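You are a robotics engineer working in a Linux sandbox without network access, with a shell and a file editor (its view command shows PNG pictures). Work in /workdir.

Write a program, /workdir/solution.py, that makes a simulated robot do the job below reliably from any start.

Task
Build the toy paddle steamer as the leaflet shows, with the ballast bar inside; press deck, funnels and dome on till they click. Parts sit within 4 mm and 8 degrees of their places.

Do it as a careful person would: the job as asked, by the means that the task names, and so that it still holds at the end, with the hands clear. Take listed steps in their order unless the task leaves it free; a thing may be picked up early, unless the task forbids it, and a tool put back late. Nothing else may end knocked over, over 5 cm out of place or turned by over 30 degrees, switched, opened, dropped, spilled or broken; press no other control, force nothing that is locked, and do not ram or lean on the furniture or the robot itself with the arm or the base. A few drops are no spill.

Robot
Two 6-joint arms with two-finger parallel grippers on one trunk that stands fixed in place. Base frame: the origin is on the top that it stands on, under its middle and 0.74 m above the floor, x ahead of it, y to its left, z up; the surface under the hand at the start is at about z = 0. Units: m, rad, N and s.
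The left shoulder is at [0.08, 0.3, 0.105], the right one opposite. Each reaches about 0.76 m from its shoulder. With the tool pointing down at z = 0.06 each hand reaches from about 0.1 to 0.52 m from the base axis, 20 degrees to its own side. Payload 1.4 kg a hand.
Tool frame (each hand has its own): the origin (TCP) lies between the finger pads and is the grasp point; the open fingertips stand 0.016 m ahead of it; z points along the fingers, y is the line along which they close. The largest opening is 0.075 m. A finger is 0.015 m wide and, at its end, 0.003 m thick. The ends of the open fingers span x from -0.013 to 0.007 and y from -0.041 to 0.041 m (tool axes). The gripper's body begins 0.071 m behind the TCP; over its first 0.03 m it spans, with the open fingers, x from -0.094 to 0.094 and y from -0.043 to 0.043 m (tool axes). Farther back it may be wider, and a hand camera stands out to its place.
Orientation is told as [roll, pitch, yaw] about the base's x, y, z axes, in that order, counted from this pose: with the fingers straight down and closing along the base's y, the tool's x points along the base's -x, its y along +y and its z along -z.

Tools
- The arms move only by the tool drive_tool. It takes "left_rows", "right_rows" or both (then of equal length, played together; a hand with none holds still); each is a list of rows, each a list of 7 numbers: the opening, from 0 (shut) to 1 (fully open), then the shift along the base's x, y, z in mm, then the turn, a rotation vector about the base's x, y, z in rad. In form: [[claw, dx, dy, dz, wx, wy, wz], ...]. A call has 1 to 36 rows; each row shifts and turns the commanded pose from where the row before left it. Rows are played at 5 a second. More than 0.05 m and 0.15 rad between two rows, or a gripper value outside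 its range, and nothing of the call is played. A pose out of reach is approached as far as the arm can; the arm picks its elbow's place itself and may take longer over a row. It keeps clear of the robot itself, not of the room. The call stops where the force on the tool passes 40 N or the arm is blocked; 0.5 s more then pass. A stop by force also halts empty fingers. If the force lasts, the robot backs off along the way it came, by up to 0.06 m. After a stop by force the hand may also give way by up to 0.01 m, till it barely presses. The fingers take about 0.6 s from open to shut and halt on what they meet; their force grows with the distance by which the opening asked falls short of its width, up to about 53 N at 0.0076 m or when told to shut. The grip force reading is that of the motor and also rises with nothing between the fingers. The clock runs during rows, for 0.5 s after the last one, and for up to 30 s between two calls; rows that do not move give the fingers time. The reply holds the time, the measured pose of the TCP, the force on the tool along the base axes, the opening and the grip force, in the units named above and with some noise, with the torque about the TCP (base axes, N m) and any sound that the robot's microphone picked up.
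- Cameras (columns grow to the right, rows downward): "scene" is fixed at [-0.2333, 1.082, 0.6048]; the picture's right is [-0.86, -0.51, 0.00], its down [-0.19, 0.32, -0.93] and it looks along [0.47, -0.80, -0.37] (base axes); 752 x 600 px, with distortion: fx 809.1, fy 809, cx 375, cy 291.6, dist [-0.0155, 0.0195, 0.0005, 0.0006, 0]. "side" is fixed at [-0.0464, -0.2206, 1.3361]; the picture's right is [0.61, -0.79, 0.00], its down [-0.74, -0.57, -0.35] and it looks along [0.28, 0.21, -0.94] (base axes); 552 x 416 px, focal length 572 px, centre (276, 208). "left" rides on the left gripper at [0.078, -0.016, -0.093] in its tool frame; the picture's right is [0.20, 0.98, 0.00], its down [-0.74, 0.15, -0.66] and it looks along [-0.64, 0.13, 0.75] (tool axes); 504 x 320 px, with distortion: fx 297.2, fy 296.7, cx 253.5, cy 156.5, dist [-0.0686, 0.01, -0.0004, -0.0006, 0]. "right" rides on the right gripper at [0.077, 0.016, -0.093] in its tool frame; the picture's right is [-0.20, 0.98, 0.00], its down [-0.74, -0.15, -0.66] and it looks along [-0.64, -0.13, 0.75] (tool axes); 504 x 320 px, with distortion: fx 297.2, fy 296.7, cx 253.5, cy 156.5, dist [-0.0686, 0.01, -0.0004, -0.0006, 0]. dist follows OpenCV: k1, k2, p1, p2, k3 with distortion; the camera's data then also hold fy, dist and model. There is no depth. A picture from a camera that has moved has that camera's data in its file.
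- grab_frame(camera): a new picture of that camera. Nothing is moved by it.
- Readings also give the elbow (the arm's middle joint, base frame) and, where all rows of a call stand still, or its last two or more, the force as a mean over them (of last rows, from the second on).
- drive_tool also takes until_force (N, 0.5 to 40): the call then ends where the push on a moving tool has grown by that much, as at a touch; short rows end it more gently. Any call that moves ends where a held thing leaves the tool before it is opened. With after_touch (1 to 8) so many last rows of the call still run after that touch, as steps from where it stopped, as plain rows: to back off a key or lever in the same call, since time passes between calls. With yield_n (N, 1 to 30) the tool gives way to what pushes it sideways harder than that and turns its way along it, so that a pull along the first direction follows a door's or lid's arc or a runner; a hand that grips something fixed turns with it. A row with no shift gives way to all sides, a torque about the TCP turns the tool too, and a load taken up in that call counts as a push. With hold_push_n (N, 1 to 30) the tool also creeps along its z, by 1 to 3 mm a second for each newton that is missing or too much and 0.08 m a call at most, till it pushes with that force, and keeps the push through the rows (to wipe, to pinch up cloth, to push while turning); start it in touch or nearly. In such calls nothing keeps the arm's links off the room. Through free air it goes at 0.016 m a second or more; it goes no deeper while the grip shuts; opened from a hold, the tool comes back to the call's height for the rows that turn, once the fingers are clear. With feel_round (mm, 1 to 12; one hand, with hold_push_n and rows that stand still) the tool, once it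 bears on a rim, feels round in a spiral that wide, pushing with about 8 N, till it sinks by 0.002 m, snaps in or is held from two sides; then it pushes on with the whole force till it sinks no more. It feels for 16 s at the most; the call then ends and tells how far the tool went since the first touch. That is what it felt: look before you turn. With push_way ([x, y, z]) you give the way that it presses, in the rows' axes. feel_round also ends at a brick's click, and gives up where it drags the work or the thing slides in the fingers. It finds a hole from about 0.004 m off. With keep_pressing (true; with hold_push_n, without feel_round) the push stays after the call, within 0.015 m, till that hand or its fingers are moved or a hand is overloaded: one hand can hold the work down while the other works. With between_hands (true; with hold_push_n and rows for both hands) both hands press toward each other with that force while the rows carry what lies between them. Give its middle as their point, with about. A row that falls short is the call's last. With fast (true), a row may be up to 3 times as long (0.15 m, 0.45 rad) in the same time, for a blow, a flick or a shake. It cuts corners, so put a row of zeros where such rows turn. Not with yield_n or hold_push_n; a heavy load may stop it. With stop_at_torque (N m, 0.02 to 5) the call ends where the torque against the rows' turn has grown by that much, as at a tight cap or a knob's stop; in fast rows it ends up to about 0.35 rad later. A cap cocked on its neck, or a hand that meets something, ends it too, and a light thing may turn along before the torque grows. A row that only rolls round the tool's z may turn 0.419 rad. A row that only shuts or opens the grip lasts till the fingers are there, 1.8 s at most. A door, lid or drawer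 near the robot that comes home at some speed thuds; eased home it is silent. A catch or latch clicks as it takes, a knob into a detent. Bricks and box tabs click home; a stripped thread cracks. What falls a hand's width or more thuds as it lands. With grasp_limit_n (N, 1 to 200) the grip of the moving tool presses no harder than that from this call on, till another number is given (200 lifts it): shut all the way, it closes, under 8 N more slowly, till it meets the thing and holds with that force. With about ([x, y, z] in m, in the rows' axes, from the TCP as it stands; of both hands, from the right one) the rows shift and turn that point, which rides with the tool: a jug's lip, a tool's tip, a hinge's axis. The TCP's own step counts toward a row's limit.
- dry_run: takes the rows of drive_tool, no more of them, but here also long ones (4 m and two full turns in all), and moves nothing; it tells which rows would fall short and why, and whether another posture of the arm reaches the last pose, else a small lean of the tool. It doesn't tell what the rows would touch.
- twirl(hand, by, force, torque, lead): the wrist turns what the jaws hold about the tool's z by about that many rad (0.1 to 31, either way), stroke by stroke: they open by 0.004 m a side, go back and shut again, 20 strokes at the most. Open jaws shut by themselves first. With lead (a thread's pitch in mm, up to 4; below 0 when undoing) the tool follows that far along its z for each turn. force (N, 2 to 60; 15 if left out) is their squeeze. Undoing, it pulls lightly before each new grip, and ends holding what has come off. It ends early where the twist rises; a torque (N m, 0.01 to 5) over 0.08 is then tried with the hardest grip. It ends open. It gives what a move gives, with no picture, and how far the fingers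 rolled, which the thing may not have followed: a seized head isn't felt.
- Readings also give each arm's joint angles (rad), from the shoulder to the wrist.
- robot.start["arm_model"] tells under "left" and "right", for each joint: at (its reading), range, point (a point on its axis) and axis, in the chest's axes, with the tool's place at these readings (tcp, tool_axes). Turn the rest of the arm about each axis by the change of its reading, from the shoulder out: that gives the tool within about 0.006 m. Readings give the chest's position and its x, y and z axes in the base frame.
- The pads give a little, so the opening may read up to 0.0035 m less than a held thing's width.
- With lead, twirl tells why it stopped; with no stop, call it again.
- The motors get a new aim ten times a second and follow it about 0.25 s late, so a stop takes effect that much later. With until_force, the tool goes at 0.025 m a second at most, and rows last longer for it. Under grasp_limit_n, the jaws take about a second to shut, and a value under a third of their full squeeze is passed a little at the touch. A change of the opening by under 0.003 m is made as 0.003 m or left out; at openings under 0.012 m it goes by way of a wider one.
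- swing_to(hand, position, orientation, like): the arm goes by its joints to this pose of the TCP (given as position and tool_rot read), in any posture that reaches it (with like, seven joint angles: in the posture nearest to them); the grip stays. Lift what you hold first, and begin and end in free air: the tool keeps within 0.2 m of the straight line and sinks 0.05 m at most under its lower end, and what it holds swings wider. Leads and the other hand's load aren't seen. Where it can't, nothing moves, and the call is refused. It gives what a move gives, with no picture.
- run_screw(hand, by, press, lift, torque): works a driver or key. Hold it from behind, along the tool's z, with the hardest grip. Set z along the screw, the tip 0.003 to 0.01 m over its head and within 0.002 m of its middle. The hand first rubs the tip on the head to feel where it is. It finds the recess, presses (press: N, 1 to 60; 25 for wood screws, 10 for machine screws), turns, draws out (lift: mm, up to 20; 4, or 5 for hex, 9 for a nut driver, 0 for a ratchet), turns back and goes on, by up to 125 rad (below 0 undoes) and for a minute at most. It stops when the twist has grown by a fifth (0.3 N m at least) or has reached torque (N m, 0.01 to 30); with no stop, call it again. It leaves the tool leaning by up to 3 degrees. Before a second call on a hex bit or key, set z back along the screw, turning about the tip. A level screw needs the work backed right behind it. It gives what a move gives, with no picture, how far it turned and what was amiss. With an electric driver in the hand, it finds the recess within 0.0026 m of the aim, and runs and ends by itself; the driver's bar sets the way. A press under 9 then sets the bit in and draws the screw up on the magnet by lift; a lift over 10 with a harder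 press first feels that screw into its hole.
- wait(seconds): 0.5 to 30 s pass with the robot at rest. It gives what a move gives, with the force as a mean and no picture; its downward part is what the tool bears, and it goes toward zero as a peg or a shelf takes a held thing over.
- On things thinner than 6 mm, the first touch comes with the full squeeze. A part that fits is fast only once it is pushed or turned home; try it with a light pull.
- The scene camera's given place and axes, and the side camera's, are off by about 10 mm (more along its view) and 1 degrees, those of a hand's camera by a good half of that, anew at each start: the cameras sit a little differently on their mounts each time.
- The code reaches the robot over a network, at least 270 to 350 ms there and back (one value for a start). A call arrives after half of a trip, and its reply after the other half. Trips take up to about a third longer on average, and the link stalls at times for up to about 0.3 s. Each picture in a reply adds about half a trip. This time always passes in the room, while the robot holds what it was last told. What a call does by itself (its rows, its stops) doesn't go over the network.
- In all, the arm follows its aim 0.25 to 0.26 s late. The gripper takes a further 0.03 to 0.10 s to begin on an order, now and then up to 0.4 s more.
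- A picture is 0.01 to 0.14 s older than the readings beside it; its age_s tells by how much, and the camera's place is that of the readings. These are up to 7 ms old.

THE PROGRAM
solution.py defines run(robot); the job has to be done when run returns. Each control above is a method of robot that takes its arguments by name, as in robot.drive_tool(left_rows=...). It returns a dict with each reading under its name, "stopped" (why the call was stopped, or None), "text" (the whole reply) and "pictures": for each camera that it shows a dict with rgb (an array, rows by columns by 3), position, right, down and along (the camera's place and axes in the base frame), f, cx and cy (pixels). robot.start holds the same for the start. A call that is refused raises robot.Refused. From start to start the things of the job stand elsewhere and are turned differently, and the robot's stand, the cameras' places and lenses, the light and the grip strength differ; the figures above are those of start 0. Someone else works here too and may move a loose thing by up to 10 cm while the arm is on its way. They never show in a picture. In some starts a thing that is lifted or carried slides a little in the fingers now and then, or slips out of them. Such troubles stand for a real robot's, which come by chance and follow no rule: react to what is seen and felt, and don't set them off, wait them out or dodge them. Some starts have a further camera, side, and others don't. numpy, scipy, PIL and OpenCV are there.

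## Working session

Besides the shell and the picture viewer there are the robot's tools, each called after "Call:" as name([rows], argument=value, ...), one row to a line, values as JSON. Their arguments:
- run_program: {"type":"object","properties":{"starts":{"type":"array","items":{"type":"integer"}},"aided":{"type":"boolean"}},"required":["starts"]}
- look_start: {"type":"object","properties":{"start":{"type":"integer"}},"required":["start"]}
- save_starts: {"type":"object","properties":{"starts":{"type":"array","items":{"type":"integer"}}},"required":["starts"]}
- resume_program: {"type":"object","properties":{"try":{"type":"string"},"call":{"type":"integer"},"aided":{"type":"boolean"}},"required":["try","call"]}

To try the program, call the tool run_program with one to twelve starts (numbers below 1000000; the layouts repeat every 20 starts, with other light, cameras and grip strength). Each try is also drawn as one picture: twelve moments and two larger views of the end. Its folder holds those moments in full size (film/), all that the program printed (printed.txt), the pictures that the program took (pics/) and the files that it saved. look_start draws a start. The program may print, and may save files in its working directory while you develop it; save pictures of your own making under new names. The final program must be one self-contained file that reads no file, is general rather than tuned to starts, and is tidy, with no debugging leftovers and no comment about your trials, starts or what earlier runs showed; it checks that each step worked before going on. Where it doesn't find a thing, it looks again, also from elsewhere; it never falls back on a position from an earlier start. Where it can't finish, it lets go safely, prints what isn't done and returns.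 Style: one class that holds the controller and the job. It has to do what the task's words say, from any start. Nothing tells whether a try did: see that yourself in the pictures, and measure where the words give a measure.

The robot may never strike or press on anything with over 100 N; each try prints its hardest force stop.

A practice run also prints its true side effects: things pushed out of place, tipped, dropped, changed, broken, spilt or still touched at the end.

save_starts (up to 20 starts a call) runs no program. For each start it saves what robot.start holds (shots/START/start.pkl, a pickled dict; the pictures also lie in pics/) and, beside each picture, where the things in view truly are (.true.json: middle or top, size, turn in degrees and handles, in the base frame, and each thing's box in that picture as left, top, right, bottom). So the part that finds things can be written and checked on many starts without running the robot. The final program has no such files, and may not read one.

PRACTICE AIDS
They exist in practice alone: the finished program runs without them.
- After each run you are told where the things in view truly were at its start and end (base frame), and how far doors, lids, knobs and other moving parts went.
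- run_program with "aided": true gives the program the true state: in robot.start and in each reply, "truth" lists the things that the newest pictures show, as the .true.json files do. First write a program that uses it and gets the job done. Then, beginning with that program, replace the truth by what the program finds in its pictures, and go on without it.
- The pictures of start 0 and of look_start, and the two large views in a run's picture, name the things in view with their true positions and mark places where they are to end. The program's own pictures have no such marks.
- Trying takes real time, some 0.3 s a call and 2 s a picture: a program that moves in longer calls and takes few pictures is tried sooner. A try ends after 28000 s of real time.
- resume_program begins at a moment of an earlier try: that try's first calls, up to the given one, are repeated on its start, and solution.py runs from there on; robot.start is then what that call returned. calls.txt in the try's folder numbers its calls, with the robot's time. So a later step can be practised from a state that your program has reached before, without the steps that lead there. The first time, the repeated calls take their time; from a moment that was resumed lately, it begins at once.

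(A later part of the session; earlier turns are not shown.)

```bash
cd /workdir/src; cat g_move.py h_plan.py i_job.py
```

```text
    # -----------------------------------------------------------------------------------------
    # Moving the arms
    # -----------------------------------------------------------------------------------------

    def tool_at(self, arm, q):
        """Where the tool truly is at such readings of the joints."""
        return motion(self.state[arm.slot]) @ forward(arm.side, q + self.joint_errors(arm, self.state))

    def readings_for(self, arm, tool):
        """What the joints read when the tool truly is at that pose, in their range or not."""
        foot = motion(self.state[arm.slot])
        return backward(arm.side, inverse(foot) @ tool) - self.joint_errors(arm, self.state)

    def posture_for(self, arm, tool):
        return posture(arm.side, forward(arm.side, self.readings_for(arm, tool)))

    def drive(self, arm, commands, pace=1.0, rest=1, **options):
        """Plays the rows that lead the arm's command through the given joint angles."""
        path = [arm.command]
        for goal in np.clip(commands, JOINT_LOW, JOINT_HIGH):
            steps = 6 * steps_between(forward(arm.side, np.linspace(path[-1], goal, 7)))
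            count = max(norm(steps[:, :3]).max() / 0.045, norm(steps[:, 3:]).max() / 0.14) / pace
            path += list(np.linspace(path[-1], goal, int(count) + 2)[1:])
        poses = forward(arm.side, np.array(path + path[-1:] * rest))
        poses[:, :3, 3] = poses[:, :3, 3].round(4)      # the robot counts in tenths of a millimetre
        rows = [[float(arm.claw), *(step[:3] / MM).tolist(), *step[3:].tolist()]
                for step in steps_between(poses)]
        for first in range(0, len(rows), 36):
            reply = self.robot.drive_tool(**{arm.hand + "_rows": rows[first:first + 36]}, **options)
            self.read(reply)
            if reply["stopped"] or "out of reach" in reply["text"]:
                arm.command, arm.in_step = arm.q, False
                raise RuntimeError(f"the {arm.hand} arm stopped: {reply['stopped'] or 'out of reach'}")
        arm.command = path[-1]

    def fall_in_step(self, arm):
        """After a stop the commanded pose is not known; a swing on the spot sets it anew."""
        tool = forward(arm.side, arm.command)
        angles = Rotation.from_matrix((tool @ FINGERS_DOWN)[:3, :3]).as_euler("xyz")
        with suppress(self.robot.Refused):
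            self.read(self.robot.swing_to(hand=arm.hand, position=tool[:3, 3].tolist(),
                                          orientation=angles.tolist()))
            arm.in_step = True

    def follow(self, arm, postures, **options):
        """Moves through postures, commanding each joint ahead by as much as friction holds it back."""
        at, lead, commands = arm.q, arm.command - arm.q, []
        for q in postures:
            moving = np.abs(q - at) > 0.0006
            lead = np.where(moving, np.where(q > at, arm.lag[0], -arm.lag[1]), lead)
            at = np.where(moving, q, at)
            commands.append(at + lead.clip(-arm.lag[1], arm.lag[0]))
        self.drive(arm, commands, **options)

    def glide(self, arm, tool, stride=0.006):
        """Moves the tool to a pose in a straight line."""
        self.follow(arm, [self.posture_for(arm, pose) for pose in straight(self.pose_of(arm), tool, stride)])

    def line_up(self, arm, goal, points, tolerance):
        """Settles in a posture till no point that rides with the tool is off by the tolerance.

        A joint sticks and then jumps, so one that has missed takes a short run-up and tries again.
        """
        for leniency in (1, 1, 1.1, 1.3, 1.6):
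            if apart(arm.side, arm.q, goal, points, tolerance) < leniency:
                return
            error = arm.q - goal
            blame = apart(arm.side, goal + np.diag(error), goal, points, tolerance)
            again = blame >= min(0.6, blame.max())
            run_up = np.sign(error) * np.maximum(np.abs(error), 0.006)
            left = np.r_[1, np.linspace(1, 0, int(np.abs(run_up).max() / 0.02) + 3)][:, None]**1.3
            self.follow(arm, goal + np.where(again, left * run_up, error), rest=2)
            joints = (error > 0).astype(int), np.arange(6)
            lag = arm.lag[joints] + 0.5 * again * np.sign(error) * (arm.q - goal)
            arm.lag[joints] = lag.clip(0.3 * FRICTION, 2 * FRICTION)

    def set_opening(self, arm, width):
        arm.claw = min(width / FULL_OPENING, 1.0)
        self.drive(arm, [arm.command], grasp_limit_n=GRIP_FORCE)

    def surroundings(self, without=None):
        """A search tree of points on everything that a hand must not touch, but for the table."""
        solids = [(thing.shape, self.pose_of(thing))
                  for thing in self.known() if thing is not without and thing is not self.board]
        solids += [(shape, self.pose_of(self.board) @ pose) for shape, pose in self.fixtures]
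        points = np.vstack([apply(pose, shape.points) for shape, pose in solids] + [self.keep_out])
        return cKDTree(points, balanced_tree=False, compact_nodes=False)

    def height_of(self, points):
        """How far points are above the board or the table."""
        return points[..., 2] - BOARD_TOP * (self.on_board(points) > -0.005)

    def clearance(self, arm, tools, surroundings):
        """How near the hand and its load come to anything, for each pose of the tool."""
        centres, radii = hand_balls(round(max(arm.opening, arm.claw * FULL_OPENING), 3))
        if arm.load:
            load = apply(arm.hold, thinned(arm.load.shape.points, 0.008))
            centres, radii = np.vstack([centres, load]), np.r_[radii, np.full(len(load), 0.002)]
        placed = apply(tools, centres)
        near = surroundings.query(placed, eps=0.1, distance_upper_bound=0.1)[0]
        return (np.minimum(near, self.height_of(placed)) - radii).min(axis=-1)

    def route(self, arm, goal):
        """Postures that lead up as far as is needed to clear everything, and on across and down."""
        surroundings = self.surroundings(arm.load)
        ends = [self.pose_of(arm), self.tool_at(arm, goal)]
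        routes = []
        for drawn_in, height in product((0, 0.5, 1), np.arange(0.03, 0.3, 0.025)):
            rises = [np.unique(np.linspace(0, max(height - end[2, 3], 0), 4)) for end in ends]
            up, down = [[self.posture_for(arm, tool) for tool in lifted(end, rise)]
                        for end, rise in zip(ends, rises)]
            tops = np.array([up[-1], down[-1]])
            across = [tops[0], *(tops + drawn_in * (PARKED - tops) * [0, 1, 1, 1, 1, 0]), tops[1]]
            way = np.vstack([np.linspace(a, b, int(norm(b - a) / 0.05) + 1)
                             for a, b in zip(across, across[1:])] + [tops[1]])
            room = self.clearance(arm, self.tool_at(arm, way), surroundings).min()
            routes.append((room, up[1:], across[1:3] * bool(drawn_in) + down[::-1]))
            if room > 0.018:
                break
        return max(routes, key=lambda route: route[0])[1:]

    def travel(self, arm, goal, opening=None):
        """Goes to a posture by a free way, after the other arm has been parked."""
        for other in self.arms:
            if other is not arm and norm(other.q - PARKED) > 0.2 and goal is not PARKED:
                self.travel(other, PARKED)
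        claw = arm.claw
        arm.claw = new_claw = claw if opening is None else opening / FULL_OPENING
        up, onward = self.route(arm, goal)
        if up and new_claw != claw:
            arm.claw = claw
            self.follow(arm, up, rest=0)
            up, arm.claw = [], new_claw
        self.follow(arm, up + onward, pace=0.7 if arm.load else 1.0, rest=2)
        if not arm.in_step:
            self.fall_in_step(arm)

    # -----------------------------------------------------------------------------------------
    # Choosing the hand, the grasp and, if need be, a stop on the way
    # -----------------------------------------------------------------------------------------

    def awkwardness(self, arm, tools, widths, rise, surroundings):
        """A cost for poses of the tool that it also has to rise from; infinite where it can't."""
        cost = np.full(tools.shape[:-2], np.inf)
        able = tools[..., 2, 2] < -0.15
        room = np.minimum(*[joint_room(self.readings_for(arm, lifted(tools[able], height)))
                            for height in (0, rise)])
        able[able] = room > 0.03
        cost[able] = ramp(room[room > 0.03], 0.25, 0.03)**2 * 1.5
        sight = tools[..., 2, :3] @ arm.camera.local[:3, 2]
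        cost += 1.5 * (1 + tools[..., 2, 2]) + 2 * ramp(sight, -0.7, 0.1)
        for width in np.unique(widths):
            some = able & (widths == width)
            centres, radii = hand_balls(min(width + JAW_PLAY, FULL_OPENING))
            placed = apply(tools[some], centres)
            floor = (self.height_of(placed) - radii).min(axis=-1)
            fine = np.where(floor > 0, 3 * ramp(floor, 0.002, 0), np.inf)
            if surroundings:
                near = surroundings.query(placed[floor > 0], eps=0.05, distance_upper_bound=0.08)[0]
                fine[floor > 0] += np.interp((near - radii).min(axis=-1) / MM, [-3, 0, 3, 8], [30, 4, 1, 0],
                                             left=np.inf)
            cost[some] += fine
        return cost

    def grasp_costs(self, part, pose, rise, surroundings=None):
        """The cost of holding a part at a pose, for each arm, twin and grasp."""
        tools = (pose @ part.twins)[:, None] @ part.grasps.tools
        return np.array([self.awkwardness(arm, tools, part.grasps.widths, rise, surroundings)
                         for arm in self.arms]) + part.grasps.costs / 2

    def stops_for(self, part, surroundings):
        """Poses in which a part can be put down, at the freest spots of the board."""
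        spots = apply(self.pose_of(self.board),
                      np.mgrid[-0.14:0.15:0.01, -0.35:0.36:0.01, BOARD_TOP:1].reshape(3, -1).T)
        room = np.minimum(surroundings.query(spots + [0, 0, 0.015])[0], self.on_board(spots) + 0.03)
        lying = np.vstack([headings(part, rest, 12) @ resting(part.shape, rest) for rest in part.rests])
        points, stops = thinned(part.shape.points, 0.008), []
        for _ in range(5):
            spot = spots[room.argmax()]
            room[norm(spots - spot) < 0.1] = -1
            placed = apply(shift(spot) @ lying, points)
            free = surroundings.query(placed, distance_upper_bound=0.02)[0].min(axis=1) > 0.01
            stops += list(shift(spot) @ lying[free])
        return stops

    def plan(self, part):
        """The arm and grasp with which to take a part, and its next stop; None for its seat."""
        part.grasps = part.grasps or grasps_of(part)
        surroundings = self.surroundings(part)
        taking = self.grasp_costs(part, self.pose_of(part), 0.02, surroundings)
        seating = self.grasp_costs(part, self.seat_of(part), part.depth + 0.005, surroundings).min(axis=1)
        stop, onward = None, seating
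        if (taking.min(axis=1) + seating).min() > STOP_COST:
            stops = self.stops_for(part, surroundings)
            costs = np.array([self.grasp_costs(part, pose, 0.02).min(axis=1) for pose in stops] + [seating])
            fees, checked = np.r_[np.full(len(stops), STOP_COST), 0][:, None, None], {len(stops)}
            while True:
                ahead = seating[None]
                for _ in range(3):
                    ahead = costs + fees + (fees > 0) * (costs + ahead.min(axis=0)).min(axis=(1, 2), keepdims=True)
                best = (taking.min(axis=1) + ahead).min(axis=(1, 2)).argmin()
                if best in checked:
                    break
                checked.add(best)
                costs[best] = self.grasp_costs(part, stops[best], 0.02, surroundings).min(axis=1)
            stop, onward = (stops + [None])[best], ahead[best]
        total = taking + onward[:, None]
        if np.isinf(total.min()):
            raise RuntimeError(f"no hand can get at the {part.name}")
        arm, twin, grasp = np.unravel_index(total.argmin(), total.shape)
        return Record(arm=self.arms[arm], tool=part.twins[twin] @ part.grasps.tools[grasp],
                      width=part.grasps.widths[grasp], stop=stop, cost=total.min())

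    # -----------------------------------------------------------------------------------------
    # Handling a part
    # -----------------------------------------------------------------------------------------

    def widest_opening(self, part, tool, width):
        """How wide the fingers can stand open round a part without coming near anything else."""
        surroundings = self.surroundings(part)
        for play in np.linspace(2.6, 1, 5) * JAW_PLAY:
            opening = min(round(width + play, 3), FULL_OPENING)
            centres, radii = hand_balls(opening)
            placed = apply(tool, centres)
            if (np.minimum(surroundings.query(placed)[0] - 0.004, self.height_of(placed)) > radii).all():
                break
        return opening

    def pick_up(self, part, plan):
        """Looks at a part from above and again between the open fingers, grips it and lifts it."""
        arm, tips = plan.arm, PAD + np.outer([-0.5, 0.5], [0, plan.width, 0])
        clear = backed_off(part, plan.tool)
        self.travel(arm, self.posture_for(arm, self.pose_of(part) @ clear))
        self.look(arm)
        if not part.seen:
            raise RuntimeError(f"the {part.name} is not where it was")
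        arm.claw = self.widest_opening(part, self.pose_of(part) @ plan.tool, plan.width) / FULL_OPENING
        self.glide(arm, self.pose_of(part) @ clear)
        self.glide(arm, self.pose_of(part) @ plan.tool @ shift([0, 0, -0.003]), stride=0.003)
        self.look(arm)
        if part.seen is False:
            raise RuntimeError(f"the {part.name} is not between the fingers")
        tool = self.pose_of(part) @ plan.tool
        self.line_up(arm, self.posture_for(arm, tool), tips, 0.001)
        self.set_opening(arm, 0)
        if not -0.0036 < arm.opening - plan.width < 0.002:
            self.set_opening(arm, max(arm.opening, plan.width) + JAW_PLAY)
            raise RuntimeError(f"the fingers did not close on the {part.name}")
        missed = vector_of(inverse(tool) @ self.pose_of(arm))
        arm.load, arm.hold = part, inverse(plan.tool @ motion(missed * [1, 0, 1, 0, 1, 0]))
        self.note_stand(part)
        self.put(part, arm, self.pose_of(arm) @ arm.hold, IN_HAND, tool)
        self.glide(arm, lifted(self.pose_of(arm), 0.025), stride=0.003)

    def note_stand(self, part):
        """The holder that a part is taken from stays behind as an obstacle."""
        if part.stand:
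            pose = self.pose_of(part) @ inverse(part.rests[0])
            place = shift([*pose[:2, 3], BOARD_TOP]) @ turn(Z, np.arctan2(-pose[0, 1], pose[1, 1]))
            self.fixtures.append((part.stand, inverse(self.pose_of(self.board)) @ place))
            part.stand = None

    def hover(self, arm, carrier, place):
        """Lines the load up by sight just above a place on a carrier.

        Only the shoulder is left to move for the last millimetres, which keeps the aim.
        """
        part, tolerance = arm.load, np.array([0.8, 0.8, 3]) * MM
        for leniency in (0, 1.2, 1.4, 1.7, 2.2, np.inf):
            self.look(arm)
            if part.seen is False:
                raise RuntimeError(f"the {part.name} has shifted in the fingers")
            hold = self.relative(arm, part)
            tool = self.pose_of(carrier) @ place @ inverse(hold)
            above, corners = dipped(arm.side, self.posture_for(arm, tool), -0.006), apply(hold, part.shape.corners)
            if apart(arm.side, arm.q, above, corners, tolerance) < leniency:
                return
            self.line_up(arm, above, corners, tolerance)

    def lower(self, arm, way):
        """Dips the load into its place, and all the way down if it goes in; tells whether it did."""
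        part = arm.load
        tools = self.pose_of(part.carrier) @ way @ self.relative(part, arm)
        postures = [arm.q]
        for tool, depth in zip(tools, (0.003, 0.003, 0.004, 0.004, 0.008, 0.009)):
            goal = dipped(arm.side, self.posture_for(arm, tool), depth)
            if len(postures) == 1:
                stuck = (arm.q - goal) * [1, 0, 1, 1, 1, 1]
            count = np.abs(goal + stuck - postures[-1]).max() / 0.02
            postures += list(np.linspace(postures[-1], goal + stuck, int(count) + 4)[1:])
        self.follow(arm, postures)
        for reach in (0.009, 0.014):
            sunk = tools[-1][2, 3] - self.pose_of(arm)[2, 3]
            if sunk > 0.0025 + 0.15 * reach:
                self.glide(arm, lifted(self.pose_of(arm), min(sunk - part.depth - 0.004, -0.001)), stride=0.0025)
                return True
            self.drive(arm, [dipped(arm.side, arm.command, 0.005)], pace=0.05)
        return False

    def carry(self, arm, carrier, ways):
        """Takes the load to above the start of the way that suits the arm best, and gives that way."""
        part = arm.load
        ways = (ways[:, None] @ part.twins[:, None]).reshape(-1, *ways.shape[1:])
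        tools = self.pose_of(carrier) @ ways[:, 0] @ inverse(arm.hold)
        widths = np.full(len(tools), round(arm.opening, 3))
        best = self.awkwardness(arm, tools, widths, 0.005, self.surroundings(part)).argmin()
        self.travel(arm, self.posture_for(arm, lifted(tools[best], 0.018)))
        return ways[best]

    def insert(self, arm):
        part = arm.load
        ways = np.array([way_in(part, np.array(signs)) for signs in product((1, -1), repeat=2)])
        way = self.carry(arm, part.carrier, ways)
        for _ in range(5):
            self.hover(arm, part.carrier, way[0])
            if self.lower(arm, way):
                return
            self.glide(arm, lifted(self.pose_of(arm), 0.012), stride=0.003)
        raise RuntimeError(f"the {part.name} does not go into its place")

    def set_down(self, arm, pose):
        self.hover(arm, None, self.carry(arm, None, pose[None, None])[0])
        drop = self.height_of(apply(self.pose_of(arm.load), arm.load.shape.corners)).min()
        self.follow(arm, np.linspace(arm.q, dipped(arm.side, arm.q, drop + 0.004), 7))
        self.let_go(arm)

    def press(self, arm):
        """Pushes the load straight down, harder and harder, till it clicks; tells whether it did."""
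        start, clicked = arm.command, False
        for push in range(10, 46, 5):
            lead = tool_jacobian(arm.side, arm.q).T @ (push * DOWN) / STIFFNESS
            self.drive(arm, [start + lead], pace=0.15, grasp_limit_n=200)
            clicked = "snap" in self.heard or "click" in self.heard
            if clicked or norm(arm.force) > 33:
                break
        self.drive(arm, [start], pace=0.3)
        return clicked

    def let_go(self, arm):
        part, pose = arm.load, self.pose_of(arm.load)
        clear = pose @ backed_off(part, self.relative(part, arm))
        self.drive(arm, [arm.q], pace=0.1)
        arm.load = None
        self.put(part, None, pose, LYING_ANYHOW)
        self.set_opening(arm, arm.opening + JAW_PLAY)
        self.glide(arm, clear, stride=0.004)

    # -----------------------------------------------------------------------------------------
    # The job
    # -----------------------------------------------------------------------------------------

    def seat_of(self, part):
        return self.pose_of(part.carrier) @ part.seat

    def off_seat(self, part):
        """How far a part is from its place: a shift in its carrier's axes, and an angle."""
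        pose = self.relative(part.carrier, part)
        offset = point_of(pose - part.seat, part.shape.centre)
        turns = inverse(part.seat) @ pose @ part.twins
        if is_round(part):
            return offset, np.arccos(min(turns[:, 2, 2].max(), 1))
        return offset, norm(vector_of(turns)[:, 3:]).min()

    def inspect(self, part, arm):
        """Looks at a part that was put on, from two sides; tells whether it sits in its place."""
        self.put(part, part.carrier, self.seat_of(part), RELEASED)
        views = [self.look(arm)]
        sightings = int(bool(part.seen))
        while sightings < 2 and len(views) < 4:
            self.view_from_side(part, [arm], views)
            sightings += bool(part.seen)
            if part.seen is False:
                self.put(part, part.carrier, self.seat_of(part), LYING_ANYHOW)
                sightings = int(bool(self.track(views[-1], part)))
        offset, angle = self.off_seat(part)
        if sightings < 2 or norm(offset) > 0.0025 or angle > 0.1:
            self.put(part, None, self.pose_of(part), LYING_ANYHOW)
        return self.aboard(part)

    def mount(self, part):
        for _ in range(4):
            try:
                self.locate(part)
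                plan = self.plan(part)
                self.pick_up(part, plan)
            except RuntimeError:
                continue
            if plan.stop is not None:
                self.set_down(plan.arm, plan.stop)
                continue
            self.insert(plan.arm)
            self.look(plan.arm)
            if part.clicks:
                self.press(plan.arm)
            self.let_go(plan.arm)
            if not self.inspect(part, plan.arm):
                self.put(part, part.carrier, self.pose_of(part), RELEASED)
            return

    def build(self):
        self.get_bearings()
        for part in self.parts:
            self.mount(part)
        for arm in self.arms:
            self.travel(arm, PARKED)


def run(robot):
    SteamerBuilder(robot).build()
```

```bash
cd /workdir/src; cat d_vision.py
```

```text
# ---------------------------------------------------------------------------------------------
# Seeing: solid models are matched to the edges and colours of a picture
# ---------------------------------------------------------------------------------------------

DIRECTIONS = 8          # edges are sorted into so many directions
FAINT = 3.0             # grey levels per pixel at which an edge counts half
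UNSEEN = 0.3            # what a point scores where it is hidden or outside the picture
SWELLING = 0.4          # pixels by which an outline may seem too wide or too narrow
FEWEST_POINTS = 12      # an outline with fewer points is not matched
SCATTER = np.random.default_rng(0).normal(size=(600, 6))


def ramp(value, low, high):
    return np.clip((value - low) / (high - low), 0, 1)


def paint_maps(rgb):
    """For each paint, how well every pixel agrees with it, from 0.1 to 1."""
    exposure = -np.log(1 - np.clip(rgb, 1, 255) / 270)
    hue, colour, value = cv2.split(cv2.cvtColor(exposure, cv2.COLOR_RGB2HSV))
    light = value / np.median(value)
    colour = colour * value / (value + 0.03)
    glare = 0.5 * ramp(value, 1.8, 2.4)

    def tint(middle, width, pale, strong):
        off = np.abs((hue - middle + 180) % 360 - 180)
        return np.maximum(ramp(off, width + 8, width) * ramp(colour, pale, strong), glare)

    maps = np.ones((BULK + 1, *value.shape), np.float32)
    maps[RED] = tint(0, 8, 0.2, 0.45)
    maps[ORANGE] = tint(19, 7, 0.4, 0.65)
    maps[YELLOW] = tint(42, 10, 0.45, 0.7)
    maps[GREEN] = tint(120, 35, 0.15, 0.35)
    maps[BLUE] = tint(219, 12, 0.22, 0.45)
    maps[WOOD] = tint(36, 9, 0.15, 0.35)
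    maps[GREY] = ramp(colour, 0.55, 0.25)
    maps[WHITE] = maps[GREY] * ramp(light, 0.2, 0.45)
    maps[BLACK] = ramp(light, 0.9, 0.5)
    maps[HOLE] = ramp(light, 1.1, 0.7)
    maps[NOTHING] = 1 - 0.7 * (maps[[RED, GREEN, BLUE]].max(axis=0) - glare)
    return 0.1 + 0.9 * maps


def edge_strength(across, along):
    """From the squared slopes of the picture across and along a line: is there an edge?"""
    return across / (across + 3 * along + FAINT**2)


def colour_cast(picture):
    """The colour of grey in a picture that shows much of the work board and the fingers."""
    pixels = picture["rgb"][::4, ::4].reshape(-1, 3) + 1.0
    warmth = np.log(pixels[:, 0] / pixels[:, 2])
    pale = (np.abs(warmth) < 0.6) & (pixels.min(axis=1) > 30) & (pixels.max(axis=1) < 250)
    low, high = np.percentile(warmth[pale], [15, 45])
    grey = pixels[pale & (warmth >= low) & (warmth <= high)].mean(axis=0)
    return grey / grey.mean()


def prepare(picture, grey):
    """A picture without lens distortion and colour cast, with its slopes, edges and paints."""
    focal = np.array([picture["f"], picture.get("fy", picture["f"])])
    middle = np.array([picture["cx"], picture["cy"]])
    lens = np.vstack([np.c_[np.diag(focal), middle], [0, 0, 1]])
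    size = picture["rgb"].shape[1::-1]
    bent = cv2.initUndistortRectifyMap(lens, np.array(picture.get("dist", [0] * 5), float), None,
                                       lens, size, cv2.CV_32FC1)
    rgb = cv2.remap(np.float32(picture["rgb"] / grey), *bent, cv2.INTER_CUBIC,
                    borderMode=cv2.BORDER_REPLICATE)
    rgb = cv2.GaussianBlur(rgb, (0, 0), 0.6)
    tones = rgb @ np.float32([[0.3, 0.59, 0.11], [0.35, -0.29, -0.06], [-0.12, -0.23, 0.35]]).T
    right, down = [cv2.Scharr(tones, -1, *order, scale=1 / 32) for order in ((1, 0), (0, 1))]
    products = np.stack([(a * b).sum(axis=2) for a, b in ((right, right), (right, down), (down, down))])
    angle = np.arange(DIRECTIONS, dtype=np.float32) * np.pi / DIRECTIONS
    across = np.tensordot(np.c_[np.cos(angle)**2, np.sin(2 * angle), np.sin(angle)**2], products, 1)
    return Record(rgb=rgb, focal=focal, middle=middle, size=np.array(size), slopes=(right, down),
                  edges=edge_strength(across, np.roll(across, DIRECTIONS // 2, axis=0)),
                  paints=paint_maps(rgb), widened={})


def project(view, points):
    return points[..., :2] / np.maximum(points[..., 2:], 0.01) * view.focal + view.middle


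def rays_of(view, pixels):
    return np.c_[(pixels - view.middle) / view.focal, np.ones(len(pixels))]


def inside(view, pixels, margin=3):
    return ((pixels > margin) & (pixels < view.size - 1 - margin)).all(axis=-1)


def cells_of(view, pixels):
    """Flat indices of pixels; those outside the picture land on its border."""
    column = np.clip(pixels[..., 0] + 0.5, 0, view.size[0] - 1).astype(np.int32)
    row = np.clip(pixels[..., 1] + 0.5, 0, view.size[1] - 1).astype(np.int32)
    return row * int(view.size[0]) + column


def look_up(maps, layers, cells):
    return maps.take(cells + layers * maps[0].size)


def cast(view, scene, rays):
    """Where rays from the camera meet a list of (solid, pose): depth, paint, normal and which."""
    depth, normal = np.full(len(rays), 9.0), np.zeros((len(rays), 3))
    paint, owner = np.full(len(rays), NOTHING), np.full(len(rays), -1)
    ways = unit(rays)
    for number, (shape, pose) in enumerate(scene):
        centres = apply(pose, shape.centres)
        near = (centres**2).sum(axis=1)[:, None] - (centres @ ways.T)**2 < shape.radii[:, None]**2
        eye, local = -pose[:3, 3] @ pose[:3, :3], rays @ pose[:3, :3]
        for index in np.flatnonzero(near.any(axis=1)):
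            planes, some = shape.pieces[index].planes, np.flatnonzero(near[index])
            facing = local[some] @ planes[:, :3].T + 1e-12
            far = -(planes[:, :3] @ eye + planes[:, 3]) / facing
            entries = np.where(facing < 0, far, -9)
            entry, leave = entries.max(axis=1), np.where(facing > 0, far, 9).min(axis=1)
            hit = (entry > 0) & (entry < leave) & (entry < depth[some])
            some = some[hit]
            depth[some], paint[some], owner[some] = entry[hit], shape.pieces[index].paint, number
            normal[some] = planes[entries[hit].argmax(axis=1), :3] @ pose[:3, :3].T
    paint[(paint == STEEL) & (normal @ view.camera[2, :3] > 0.7)] = GREY
    return depth, paint, normal, owner


def outline(view, shape, pose, others=(), step=3.0):
    """Points on the edges of a solid that the camera can see, `step` pixels apart."""
    eye = -pose[:3, 3] @ pose[:3, :3]
    facing = np.einsum("eki,ei->ek", shape.beside, eye - shape.ends[:, 0]) > 0
    ends = shape.ends[(facing[:, 0] != facing[:, 1]) | (shape.sharp & facing[:, 0])]
    lengths = norm(np.diff(project(view, apply(pose, ends)), axis=1)[:, 0]).clip(1e-9, 900)
    marks = np.r_[0, np.cumsum(lengths)]
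    along = np.arange(step / 2, marks[-1], step)
    edge = np.searchsorted(marks, along) - 1
    tangents = ends[edge, 1] - ends[edge, 0]
    points = ends[edge, 0] + tangents * ((along - marks[edge]) / lengths[edge])[:, None]
    placed = apply(pose, points)
    shown = inside(view, project(view, placed)) & (placed[:, 2] > 0.03)
    points, tangents, distance = points[shown], unit(tangents[shown]), placed[shown, 2]
    pixels, normals = pixels_and_normals(view, pose, points, tangents)

    probes = np.vstack([pixels + normals * offset for offset in (0, -0.6, 0.6, -2.5, 2.5)])
    met = cast(view, [(shape, pose), *others], rays_of(view, probes))
    depth, paint, normal, owner = [found.reshape(5, len(points), *found.shape[1:]) for found in met]
    folded = (normal[1] * normal[2]).sum(axis=1) < 0.8
    painted = (paint[1] != paint[2]) & (paint[1:3] != BULK).all(axis=0)
    hidden = (depth[0] < distance - 0.0003) | ((owner > 0) & (depth < distance - 0.003)).any(axis=0)
    stepped = np.abs(depth[1] - depth[2]) > 0.004
    keep = (painted | (folded | stepped) & (paint[1] != FINGER)) & ~hidden
    broad = paint[1:3] == paint[3:]
    mirrored = (paint[1:3] == STEEL).any(axis=0) & (paint[1:3] != GREY).all(axis=0)
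    weights = np.where(painted & ~mirrored, 1, 0.4) * np.where(broad.all(axis=0), 1, 0.4)
    dark = np.isin(paint, (BLACK, HOLE)).astype(float)
    brighter = np.where(painted, dark[1] - dark[2], (normal[2] - normal[1]) @ view.camera[2, :3])
    return Record(points=points[keep], tangents=tangents[keep], pixels=pixels[keep],
                  normals=normals[keep], paints=np.where(broad, paint[1:3], BULK)[:, keep],
                  weights=weights[keep], brighter=brighter[keep].round(),
                  outward=((owner[1] == 0) * 1.0 - (owner[2] == 0))[keep])


def pixels_and_normals(view, pose, points, tangents):
    pixels = project(view, apply(pose, points))
    along = unit(project(view, apply(pose, points + tangents * 1e-4)) - pixels)
    return pixels, along[..., ::-1] * [-1, 1]


def pixel_slopes(view, pose, line):
    """How far each outline point moves across its edge with each of the pose's six numbers."""
    placed = apply(pose, line.points)
    sideways = line.normals * view.focal / placed[:, 2:]
    away = -(sideways * placed[:, :2]).sum(axis=1) / placed[:, 2]
    slopes = np.c_[sideways, away] @ pose[:3, :3]
    return np.c_[slopes, np.cross(line.points, slopes)]


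def support(view, line, pixels, normals, slack, free=None):
    """For many placings of an outline, the share of it with fitting edges and paints close by."""
    slack = 1 if slack < 2 else 3 if slack < 5 else 7
    if slack not in view.widened:
        disc = cv2.getStructuringElement(cv2.MORPH_ELLIPSE, (2 * slack + 1,) * 2)
        view.widened[slack] = np.stack([cv2.blur(cv2.dilate(np.uint8(255 * layer), disc), disc.shape)
                                        for layer in (*view.paints, *view.edges.clip(0, 1))])
    maps, cells = view.widened[slack], cells_of(view, pixels)
    direction = np.round(np.arctan2(normals[:, 1], normals[:, 0]) * DIRECTIONS / np.pi).astype(int)
    score = np.float32(255.0**-3)
    for layers in (*line.paints, len(view.paints) + direction % DIRECTIONS):
        score = score * look_up(maps, layers, cells)
    shown = inside(view, pixels) if free is None else free.take(cells)
    return np.where(shown, score, UNSEEN) @ line.weights / line.weights.sum()


def rough_match(view, line, pose, covariance, doubt):
    """Tries many poses that the covariance allows, closing in on the best of them."""
    some = slice(None, None, len(line.points) // 120 + 1)
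    few = Record(paints=line.paints[:, some], weights=line.weights[some])
    root = np.linalg.cholesky(covariance)
    best = np.zeros((1, 6))
    for scale in (1.2, 0.5, 0.2):
        tried = np.vstack([best, np.resize(best, SCATTER.shape) + scale * SCATTER])
        pixels = project(view, apply(pose @ motion(tried @ root.T), line.points[some]))
        score = 60 * support(view, few, pixels, line.normals[some], doubt * scale / 2)
        best = tried[np.argsort((tried**2).sum(axis=1) / 2 - score)[:12]]
    return pose @ motion(root @ best[0])


def edges_near(view, line, reach):
    """The strongest edges on a short line across each outline point: offsets and strengths."""
    offsets = np.arange(-reach - 1, reach + 2)
    pixels = np.float32(line.pixels[:, None] + line.normals[:, None] * offsets[:, None])
    right, down = [cv2.remap(slope, pixels, None, cv2.INTER_CUBIC) for slope in view.slopes]
    cos, sin = line.normals.T[:, :, None, None]
    rise = cos * right + sin * down
    across, along = norm(rise), norm(cos * down - sin * right)
    before, here, after = across[:, :-2], across[:, 1:-1], across[:, 2:]
    strength = edge_strength(here**2, along[:, 1:-1]**2) * ((here > before) & (here >= after))
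    strength[rise[:, 1:-1, 0] * line.brighter[:, None] < 0] *= 0.15
    places = offsets[1:-1] + ((before - after) / np.minimum(before - 2 * here + after, -1e-6) / 2).clip(-1, 1)
    for paints, side in zip(line.paints, (-2, 2)):
        beside = line.pixels[:, None] + line.normals[:, None] * (places[..., None] + side)
        strength = strength * look_up(view.paints, paints[:, None], cells_of(view, beside))
    strength = strength * np.sqrt(here / ((here * strength).max(axis=1, keepdims=True) + 1e-6)).clip(0, 1)
    best = np.argsort(-strength, axis=1)[:, :3]
    return np.take_along_axis(places, best, 1), np.take_along_axis(strength, best, 1)


def fine_match(view, line, pose, offset, stiffness, width, tries):
    """Pulls an outline onto the edges within about `width` pixels, from several starts at once.

    `offset` is how far the pose already is from the expected one, `stiffness` what draws it back.
    Shading makes a thing look a little fatter or thinner; that is a seventh unknown.
    """
    places, strengths = edges_near(view, line, int(3 * width))
    slopes = np.c_[pixel_slopes(view, pose, line), line.outward]
    offset, stiffness = np.r_[offset, 0], block_diag(stiffness, SWELLING**-2)
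    loose = inverse(stiffness + 2 * slopes.T @ slopes / len(slopes) / width**2)
    steps = SCATTER[:tries, :6] @ np.linalg.cholesky(loose).T[:6]
    steps[0] = 0
    for blur in np.geomspace(0.8 * width, max(0.3 * width, 0.8), 7):
        misses = places - (steps @ slopes.T)[..., None]
        shares = strengths * np.exp(-0.5 * (misses / blur)**2)
        found = shares.sum(axis=2)
        trust = 0.5 / blur * line.weights / (found + 0.15)
        information = (slopes.T * (trust * found)[:, None]) @ slopes
        pull = (trust * (shares * misses).sum(axis=2)) @ slopes - (offset + steps) @ stiffness
        steps = steps + np.linalg.solve(information + stiffness, pull[..., None])[..., 0]
    length = line.weights.sum()
    share = (strengths * np.exp(-0.5 * misses**2)).sum(axis=2).clip(0, 0.7) @ line.weights / (0.7 * length)
    surprise = ((offset + steps) @ stiffness * (offset + steps)).sum(axis=1)
    best = np.argmax(share - surprise / 200)
    told, mixed = information[best, :6, :6], information[best, 6, :6]
    told = told - np.outer(mixed, mixed) / (information[best, 6, 6] + stiffness[6, 6])
    return Record(pose=pose @ motion(steps[best, :6]), information=told, surprise=surprise[best],
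                  length=length, share=share[best])


def match(view, shape, pose, covariance, others):
    """Fits a solid to a picture, from an expected pose in the camera's frame and its covariance.

    Gives the pose, what the picture tells about it (an information matrix), how far it is from
    the expected one, the length of the outline and the share of it that was found; or None if
    too little of the solid is in sight.
    """
    line = outline(view, shape, pose, others)
    if len(line.points) < FEWEST_POINTS:
        return None
    slopes = pixel_slopes(view, pose, line)
    doubt = np.sqrt(((slopes @ covariance) * slopes).sum(axis=1).mean())
    fit = Record(pose=rough_match(view, line, pose, covariance, doubt) if doubt > 2.5 else pose)
    for width, tries in [(5.0, 24)] * int(doubt > 5) + [(2.6, 24), (1.4, 1)]:
        if fit.pose is not pose:
            line = outline(view, shape, fit.pose, others)
        if len(line.points) < FEWEST_POINTS:
            return None
        offset = vector_of(inverse(pose) @ fit.pose)
        fit = fine_match(view, line, fit.pose, offset, inverse(covariance), width, tries)
    return fit


def free_pixels(view, scene):
    """A mask of the pixels that none of the solids covers, without the picture's border."""
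    covered = np.zeros(view.size[::-1], np.uint8)
    for shape, pose in scene:
        for part in shape.pieces:
            pixels = project(view, apply(pose, part.corners)).round().astype(np.int32)
            cv2.fillConvexPoly(covered, cv2.convexHull(pixels), 1)
    return cv2.dilate(covered, np.ones((5, 5)), borderValue=1) == 0


def sketch(view, shape, pose):
    """A coarse outline of a solid as seen from about that side, with dots of paint inside it."""
    side = tuple(np.round(5 * unit(-pose[:3, 3] @ pose[:3, :3] - shape.centre)).astype(int))
    key = side, np.argmax(np.abs((view.camera @ pose)[2, :3]))
    if key not in shape.sketches:
        facing = (shift([0, 0, shape.radius * view.focal[0] / 50])
                  @ swing(unit(np.array(side)), DOWN) @ shift(-shape.centre))
        view = Record(**{**vars(view), "camera": view.camera @ pose @ inverse(facing)})
        step = len(outline(view, shape, facing).points) / 20
        line = shape.sketches[key] = outline(view, shape, facing, step=step)
        rays = rays_of(view, view.middle + 35 * SCATTER[:, :2])
        depth, paint = cast(view, [(shape, facing)], rays)[:2]
        some = np.flatnonzero(paint != NOTHING)[:24]
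        line.dots, line.dot_paints = apply(inverse(facing), rays[some] * depth[some, None]), paint[some]
    return shape.sketches[key]


def resting(shape, rest):
    """The pose of a solid that lies that way on the plane z = 0, over the origin."""
    centre = point_of(rest, shape.centre)
    return shift([-centre[0], -centre[1], -apply(rest, shape.corners)[:, 2].min()]) @ rest


def headings(thing, rest, count):
    """Turns about the vertical, a full circle in `count` steps, but only those that differ."""
    same = np.sum((rest @ thing.twins @ rest.T)[:, 2, 2] > 0.999)
    return turn(Z, np.arange(max(count // same, 1)) * 2 * np.pi / count)


def seed_pixels(view, paint, size, free):
    """Pixels where a thing of that paint and radius may be: with edges both ways around them."""
    around = np.ones((2 * int(size) + 5,) * 2, np.uint8)
    edged = np.stack([cv2.dilate(np.uint8(free & (layer > 0.75)), around) for layer in view.edges])
    cornered = (edged & np.roll(edged, DIRECTIONS // 2, axis=0)).any(axis=0)
    painted = cv2.blur(np.where(free, view.paints[paint], 0.3), (int(size * 0.4) + 1,) * 2) > 0.5
    painted = cv2.dilate(np.uint8(painted), np.ones((int(size) + 3,) * 2, np.uint8))
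    stride = int(np.clip(0.07 * size + 1.5, 2, 6))
    return np.argwhere((painted & cornered)[::stride, ::stride])[:, ::-1] * stride


def guesses(view, thing, rests, free, allowed):
    """Slides a thing's outline over a picture, in every heading; gives (score, pose) pairs.

    `free` masks the pixels that no known thing covers; `allowed` tells of places on the board's
    level whether the thing may be there.
    """
    shape, eye, to_camera = thing.shape, view.camera[:3, 3], inverse(view.camera)
    size = shape.radius * view.focal[0] / max(eye[2], 0.12)
    seeds = seed_pixels(view, shape.pieces[0].paint, size, free)
    rays = rays_of(view, seeds) @ view.camera[:3, :3].T
    seeds, rays = seeds[rays[:, 2] < -0.3], rays[rays[:, 2] < -0.3]
    found = []
    for rest in rests:
        lying = headings(thing, rest, 36) @ lifted(resting(shape, rest), BOARD_TOP)
        height = point_of(lying[0], shape.centre)[2]
        places = (eye + rays * (height - eye[2]) / rays[:, 2:]) * [1, 1, 0]
        tiles = np.where(allowed(places), (seeds // 80) @ [1, 100], -1)
        for tile in np.unique(tiles[tiles >= 0]):
            some = np.flatnonzero(tiles == tile)
            middle = some[np.argmin(norm(seeds[some] - seeds[some].mean(axis=0)))]
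            steps = np.float32(seeds[some] - seeds[middle])[:, None]
            for pose in lying:
                seen = to_camera @ shift(places[middle]) @ pose
                line = sketch(view, shape, seen)
                dots = cells_of(view, np.float32(project(view, apply(seen, line.dots))) + steps)
                filled = np.where(free.take(dots), look_up(view.paints, line.dot_paints, dots), 0.5).mean(axis=1)
                fair = np.flatnonzero(filled > 0.52)
                if len(fair):
                    pixels, normals = pixels_and_normals(view, seen, line.points, line.tangents)
                    pixels = np.float32(pixels) + steps[fair]
                    scores = filled[fair] * support(view, line, pixels, normals, 0.07 * size, free)
                    found.append((scores.max(), shift(places[some[fair[scores.argmax()]]]) @ pose))
    return found


def gap(thing, one, other):
    """How far a thing's corners are apart in two poses, at most, with its best twin."""
    corners = thing.shape.corners[::len(thing.shape.corners) // 24 + 1]
    return norm(apply(one @ thing.twins, corners) - apply(other, corners)).max(axis=1).min()


def merit(fit):
    """The share of the outline that was found, less a fine for being far from the expected."""
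    return fit.share - max(fit.surprise - 12, 0) / 80


def learned(shared, doubt, fit):
    """By how much a match shrinks a covariance that has `shared` in common with the pose."""
    less = shared @ np.linalg.solve(np.eye(6) + fit.information @ doubt, fit.information) @ shared.T
    return (less + less.T) / 2


def leeway(thing, pose, deviations, axes=None):
    """A covariance for a thing's pose, from deviations about its centre in the given axes."""
    frame = shift(thing.shape.centre)
    frame[:3, :3] = pose[:3, :3].T if axes is None else pose[:3, :3].T @ axes[:3, :3]
    covariance = spread(frame, deviations)
    if is_round(thing):
        covariance[5] = covariance[:, 5] = 0
    return covariance + 1e-10 * np.eye(6)


def is_round(thing):
    return len(thing.twins) >= len(ROUND)
```

```bash
cd /workdir/dev; cat rec.py tail.py tail_ins.py ed.py; cat tail_fr.py; ls ../runs
```

```text
"""dev only: logging + snapshots"""
import pickle,time,traceback,numpy as np,functools,os
np.set_printoptions(precision=1,suppress=True,linewidth=200)
class Rob:
    def __init__(s,r,log): s.r=r;s.start=r.start;s.Refused=r.Refused;s.n=0;s.log=log;s.truth={};s.calls=[];s.t=0;s.upd(r.start)
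    def upd(s,r):
        f=[t for t in r.get('truth') or [] if t['name']=='toy funnel']
        for t in r.get('truth') or []: s.truth[t['name']]=[t]
        if f:s.truth['toy funnel']=f
    def __getattr__(s,name):
        def call(**kw):
            s.n+=1;r=getattr(s.r,name)(**kw);s.upd(r);s.t=r.get('t',s.t);s.last=r
            s.calls.append((s.n,name,kw,{k:v for k,v in r.items() if k not in('pictures','text')}))
            if name!='grab_frame':
                s.st=r
                ex=[l for l in r['text'].split('\n') if not l.startswith(('left','right','chest','t:','truth'))]
                if ex or r.get('stopped'):s.log('   !!',s.n,r.get('stopped'),ex)
            return r
        return call
def snap(b):
    nm=lambda f:None if f is None else getattr(f,'name',None) or f.hand
    return dict(state=b.state.copy(),cov=b.covariance.astype(np.float64),things={t.name:dict(parent=nm(t.parent),**{k:v for k,v in vars(t).items() if k in('local','seen','home','clicked','misses','tries')},nostand=t.stand is None) for t in b.things},
      arms=[{k:(nm(v) if k=='load' else np.copy(v) if isinstance(v,np.ndarray) else v) for k,v in vars(a).items() if k not in('camera','fingers','parent')} for a in b.arms],
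      fixtures=[([(p.paint,p.corners*1000) for p in s.pieces],T) for s,T in b.fixtures],leaflet=getattr(b,'leaflet',None))
def restore(b,S,G):
    by={t.name:t for t in b.things};by.update({a.hand:a for a in b.arms});by[None]=None
    b.state=S['state'].copy();b.covariance=S['cov'].astype(float)
    for t in b.things:
        d=dict(S['things'][t.name]);d['parent']=by[d['parent']]
        if d.pop('nostand'):t.stand=None
        vars(t).update(d)
    for a,d in zip(b.arms,S['arms']):vars(a).update({k:np.copy(v) if isinstance(v,np.ndarray) else v for k,v in d.items()});a.load=by[d['load']]
    if len(b.fixtures)!=len(S['fixtures']):b.fixtures=[(G['solid'](*p),T) for p,T in S['fixtures']]
    b.leaflet=S['leaflet']
    if b.board.local is not None and not getattr(b,"_f",0):b.fence_off();b._f=1
TN={'hull':'toy hull','deck':'toy deck','cabin':'toy cabin','roof':'cabin roof','wheelhouse':'toy wheelhouse','rear funnel':'toy funnel','front funnel':'toy funnel','dome':'wheelhouse dome','barrel':'toy barrel','lifebuoy':'toy lifebuoy','mast':'toy mast'}
def instrument(G,robot):
    f=open('log.txt','w');t0=time.time()
    def log(*a): print(*a,file=f,flush=True)
    R=Rob(robot,log);B=G['SteamerBuilder'];depth=[0];os.makedirs('snap',exist_ok=True)
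    pickle.dump({k:({h:v[h] for h in('left','right') if h in v} if k=='pictures' else v) for k,v in robot.start.items()},open('snap/start.pkl','wb'))
    inv,vec,norm=G['inverse'],G['vector_of'],G['norm']
    def nm(x):
        if isinstance(x,(int,float)):return '%.4g'%x
        return getattr(x,'name',None) or getattr(x,'hand',None) or ''
    def tru(b,t):
        c=b.centre_of(t);L=R.truth.get(TN.get(t.name,t.name))
        if not L:return ''
        x=min(L,key=lambda x:norm(c-x['centre']));return 'truth %s y%d t%d est-true %s'%(np.array(x['centre'])*1000,x['yaw'],x['tilt'],(c-x['centre'])*1000)
    def where(b,t):
        if t.local is None:return 'unknown'
        T=b.pose_of(t);return '%s y%.0f t%.0f %s'%(b.centre_of(t)*1000,np.degrees(np.arctan2(T[1,0],T[0,0])),np.degrees(np.arccos(np.clip(T[2,2],-1,1))),tru(b,t))
    def miss(b,arm,tool): return G['steps_between'](np.array([tool,b.pose_of(arm)]))[0]*1000
    def force(arm): return 'F%s w%.1f'%(np.array(R.st[arm.hand+'_force']),R.st[arm.hand+'_width']*1000)
    def after_look(b,r,arm,*a,**k):
        o=' '.join('%s%s:%.2f/%.0f/%d'%('' if t.seen else '!',t.name.split()[-1][:6],t.fit.share,t.fit.surprise,t.fit.length) for t in b.things if t.seen is not None)
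        if arm.load:
            T=b.relative(arm,arm.load);c=arm.load.shape.centre
            o+=' | inhand %s %s'%((G['point_of'](T,c)-G['point_of'](b._hold,c))*1000,vec(T@inv(b._hold))[3:]*1000)
            if arm.load.carrier.local is not None:o+=' off %s %.0f'%(b.off_seat(arm.load)[0]*1000,b.off_seat(arm.load)[1]*1000)
        return o
    def after_plan(b,r,part,*a,**k):
        T=b.pose_of(part)@r.tool
        return '%s cost %.2f w%.0f tilt %.0f stop %s'%(r.arm.hand,r.cost,r.width*1000,np.degrees(np.arccos(-T[2,2])),None if r.stop is None else (r.stop[:3,3]*1000,round(r.stop[2,2],1)))
    AFTER=dict(look=after_look,plan=after_plan,
      examine=lambda b,r,part,*a,**k:'%s %s'%(r,where(b,part)),
      recognise=lambda b,r,*a,**k:' '.join('%.2f:%.0f%s@%d,%d'%(x.share,x.evidence,'' if x.deviations is G['LYING_FLAT'] else 't',*x.pose[:2,3]*1000) for x in r[:4]),
      line_up=lambda b,r,arm,q,*a,**k:'miss %s'%miss(b,arm,b.tool_at(arm,q)),
      lower=lambda b,r,arm,q,*a,**k:'%s off %s %s hull %s'%(r,b.off_seat(arm.load)[0]*1000,tru(b,arm.load)[:-26],tru(b,b.hull)[6:-26]),
      glide=lambda b,r,arm,*T,**k:'miss %s %s'%(miss(b,arm,T[-1]),force(arm)),
      set_opening=lambda b,r,arm,*a,**k:force(arm)+' g%.0f'%R.st[arm.hand+'_grasp_force'],
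      travel=lambda b,r,arm,q,*a,**k:'dq %s'%((arm.q-q)*1000).round(),
      inspect=lambda b,r,part,*a,**k:'%s off %s %.0f %s'%(r,b.off_seat(part)[0]*1000,b.off_seat(part)[1]*1000,where(b,part)) if part.local is not None else 'gone',
      drive=lambda b,r,arm,*a,**k:'%s %s'%(b.pose_of(arm)[:3,3]*1000,force(arm)))
    stack=[]
    def wrap(name):
        fn=getattr(B,name)
        @functools.wraps(fn)
        def w(b,*a,**k):
            head=' '.join([name]+[nm(x) for x in a if nm(x)]);c0=time.process_time()
            quiet=name=='drive' and stack[-1:] not in(['press'],['lower']) or name=='travel' or name=='glide' and stack[-1:]==['line_up']
            if name not in AFTER:log(' '*len(stack)+'>',head,'#%d t=%.0f'%(R.n,R.t))
            if name in('mount','plan','pick_up','carry','press','let_go'):pickle.dump(snap(b),open('snap/%s_%d.pkl'%(name,R.n),'wb'))
            if name=='look':S=snap(b);b._hold=getattr(a[0],'hold',None);S['skip']=nm(k.get('skip',a[1] if len(a)>1 else None))
            stack.append(name);n0=R.n
            try:r=fn(b,*a,**k)
            except Exception as e:
                if not getattr(e,'told',0):log(' '*len(stack)+'EXC',head,repr(e));e.told=1
                raise
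            finally:stack.pop()
            if name=='look':
                S['hand']=a[0].hand;S['pic']=R.last['pictures'][a[0].hand];S['truth']=R.last.get('truth');pickle.dump(S,open('snap/look_%d.pkl'%R.n,'wb'))
            if name in AFTER and not quiet:log(' '*len(stack)+head,'#%d%s'%(R.n,'x%d'%(R.n-n0) if R.n-n0>1 else ''),AFTER[name](b,r,*a,**k),*['[%.0fs]'%(time.process_time()-c0)]*(time.process_time()-c0>2))
            return r
        setattr(B,name,w)
    for n in list(AFTER)+['mount','locate','pick_up','carry','press','let_go','survey','get_bearings','recover','fall_in_step','press_home','set_down','insert','search','tip_over','final_check']:
        if hasattr(B,n):wrap(n)
    b=B(R)
    def go(fn):
        try:fn(b)
        except Exception: log(''.join(l+'\n' for l in traceback.format_exc().split('\n') if 'solution.py' in l or 'Error' in l));print(traceback.format_exc()[-150:])
        finally:
            pickle.dump(R.calls,open('calls.pkl','wb'));print('calls',R.n,'real',round(time.time()-t0),'cpu',round(time.process_time()),'sim',R.t)
    return b,go
def resumed(G,robot,run,name):
    now=robot.start;D=f'/workdir/runs/{run}/snap/'
    class P:
        start=pickle.load(open(D+'start.pkl','rb'))
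        def __getattr__(s,n):return getattr(robot,n)
    b,go=instrument(G,P());restore(b,pickle.load(open(D+name+'.pkl','rb')),G);b.robot.upd(now);b.robot.st=now if 'left_width' in now else P.start
    b.robot.n=int(name.split('_')[-1]);b.by={t.name.split()[0]:t for t in b.things}
    for p in b.parts:
        if any(a.load is p for a in b.arms):p.grasps=G['grasps_of'](p)
    return b,go


def run(robot):
    import sys
    sys.path.insert(0, '/workdir/dev')
    import rec
    b, go = rec.instrument(globals(), robot)
    go(lambda b: b.build())


def run(robot):
    import sys, pickle
    sys.path.insert(0, '/workdir/dev')
    import rec
    b, go = rec.resumed(globals(), robot, RUN, SNAP)
    def test(b):
        arm = [a for a in b.arms if a.load][0]; part = arm.load; rng = np.random.default_rng(1); res = []
        for k in range(8):
            ways = np.array([way_in(part, np.array(signs)) for signs in product((1, -1), repeat=2)])
            e = np.r_[rng.normal(size=2) * 0.0007 * (k > 1), 0]
            way = shift(e) @ b.carry(arm, part.carrier, ways)
            b.hover(arm, part.carrier, way[0])
            res.append(b.lower(arm, way))
            b.glide(arm, lifted(b.pose_of(arm), 0.012 + part.depth), stride=0.003)
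        print(res)
    go(test)
def sub(p,a,b):
    p='/workdir/'+p;s=open(p).read();assert a in s,(p,a);open(p,'w').write(s.replace(a,b))
def fn(p,name,new):
    """replace a whole def"""
    import re
    p='/workdir/'+p;s=open(p).read();m=re.search(r'^( *)def %s\(.*?(?=^\n+(?: {0,%%d}\S|\Z)|\Z)'%name%len(re.search(r'^( *)def %s\('%name,s,re.M)[1]),s,re.M|re.S)
    open(p,'w').write(s[:m.start()]+(new.strip('\n')+'\n'+s[m.end():] if new else s[m.end():].lstrip('\n')))


def run(robot):
    import pickle
    b = SteamerBuilder(robot)
    L = []
    def go(tag, fn, rest=0):
        rows = {}; rec = []
        for a in b.arms:
            path = [a.command] + list(fn(a))
            path += path[-1:] * rest
            poses = forward(a.side, np.array(path)); poses[:, :3, 3] = poses[:, :3, 3].round(4)
            rows[a.hand + '_rows'] = [[1.0, *(s[:3] * 1000).tolist(), *s[3:].tolist()] for s in steps_between(poses)]
            a.command = path[-1]; rec.append([np.array(path), a.q])
        r = robot.drive_tool(**rows); b.read(r)
        L.append((tag, [x + [a.q, a.force, np.array(r[a.hand + '_moment'])] for x, a in zip(rec, b.arms)]))
    q0 = np.array([0.1, 0.45, 1.35, 1.3, 1.57, 0.3]); E = np.eye(6)
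    for a in b.arms:
        b.drive(a, [q0])
    for j in (0, 2, 3, 4):
        go(('relax',), lambda a: [a.q])
        for s in (1, -1):
            go(('pre', j, s), lambda a: [a.q, a.q + s * E[j] * FRICTION * 0.5])
            for i in range(16):
                go(('ramp', j, s), lambda a: [a.command + s * E[j] * 0.002])
    for j in (0, 3, 4):
        for n in (1, 2):
            go(('relax',), lambda a: [a.q])
            for h in np.linspace(1.0, 3.0 if n == 1 else 2.4, 11):
                for s in (1, -1):
                    go(('pulse', j, n, s, h), lambda a: [a.q] + [a.q + s * h * E[j] * FRICTION] * n + [a.q])
    pickle.dump(L, open('fr.pkl', 'wb'))
002_start0
003_start0
003_start8
004_start0
005_start18
006_start0
007_start0
008_start21
008_start23
008_start26
008_start27
008_start29
008_start30
008_start31
008_start33
008_start34
008_start37
009_start0
009_start21
010_start0
011_start0
011_start21
011_start23
011_start26
012_start26
013_start26
014_start26
015_start0
015_start21
015_start23
015_start26
016_start0
016_start21
```

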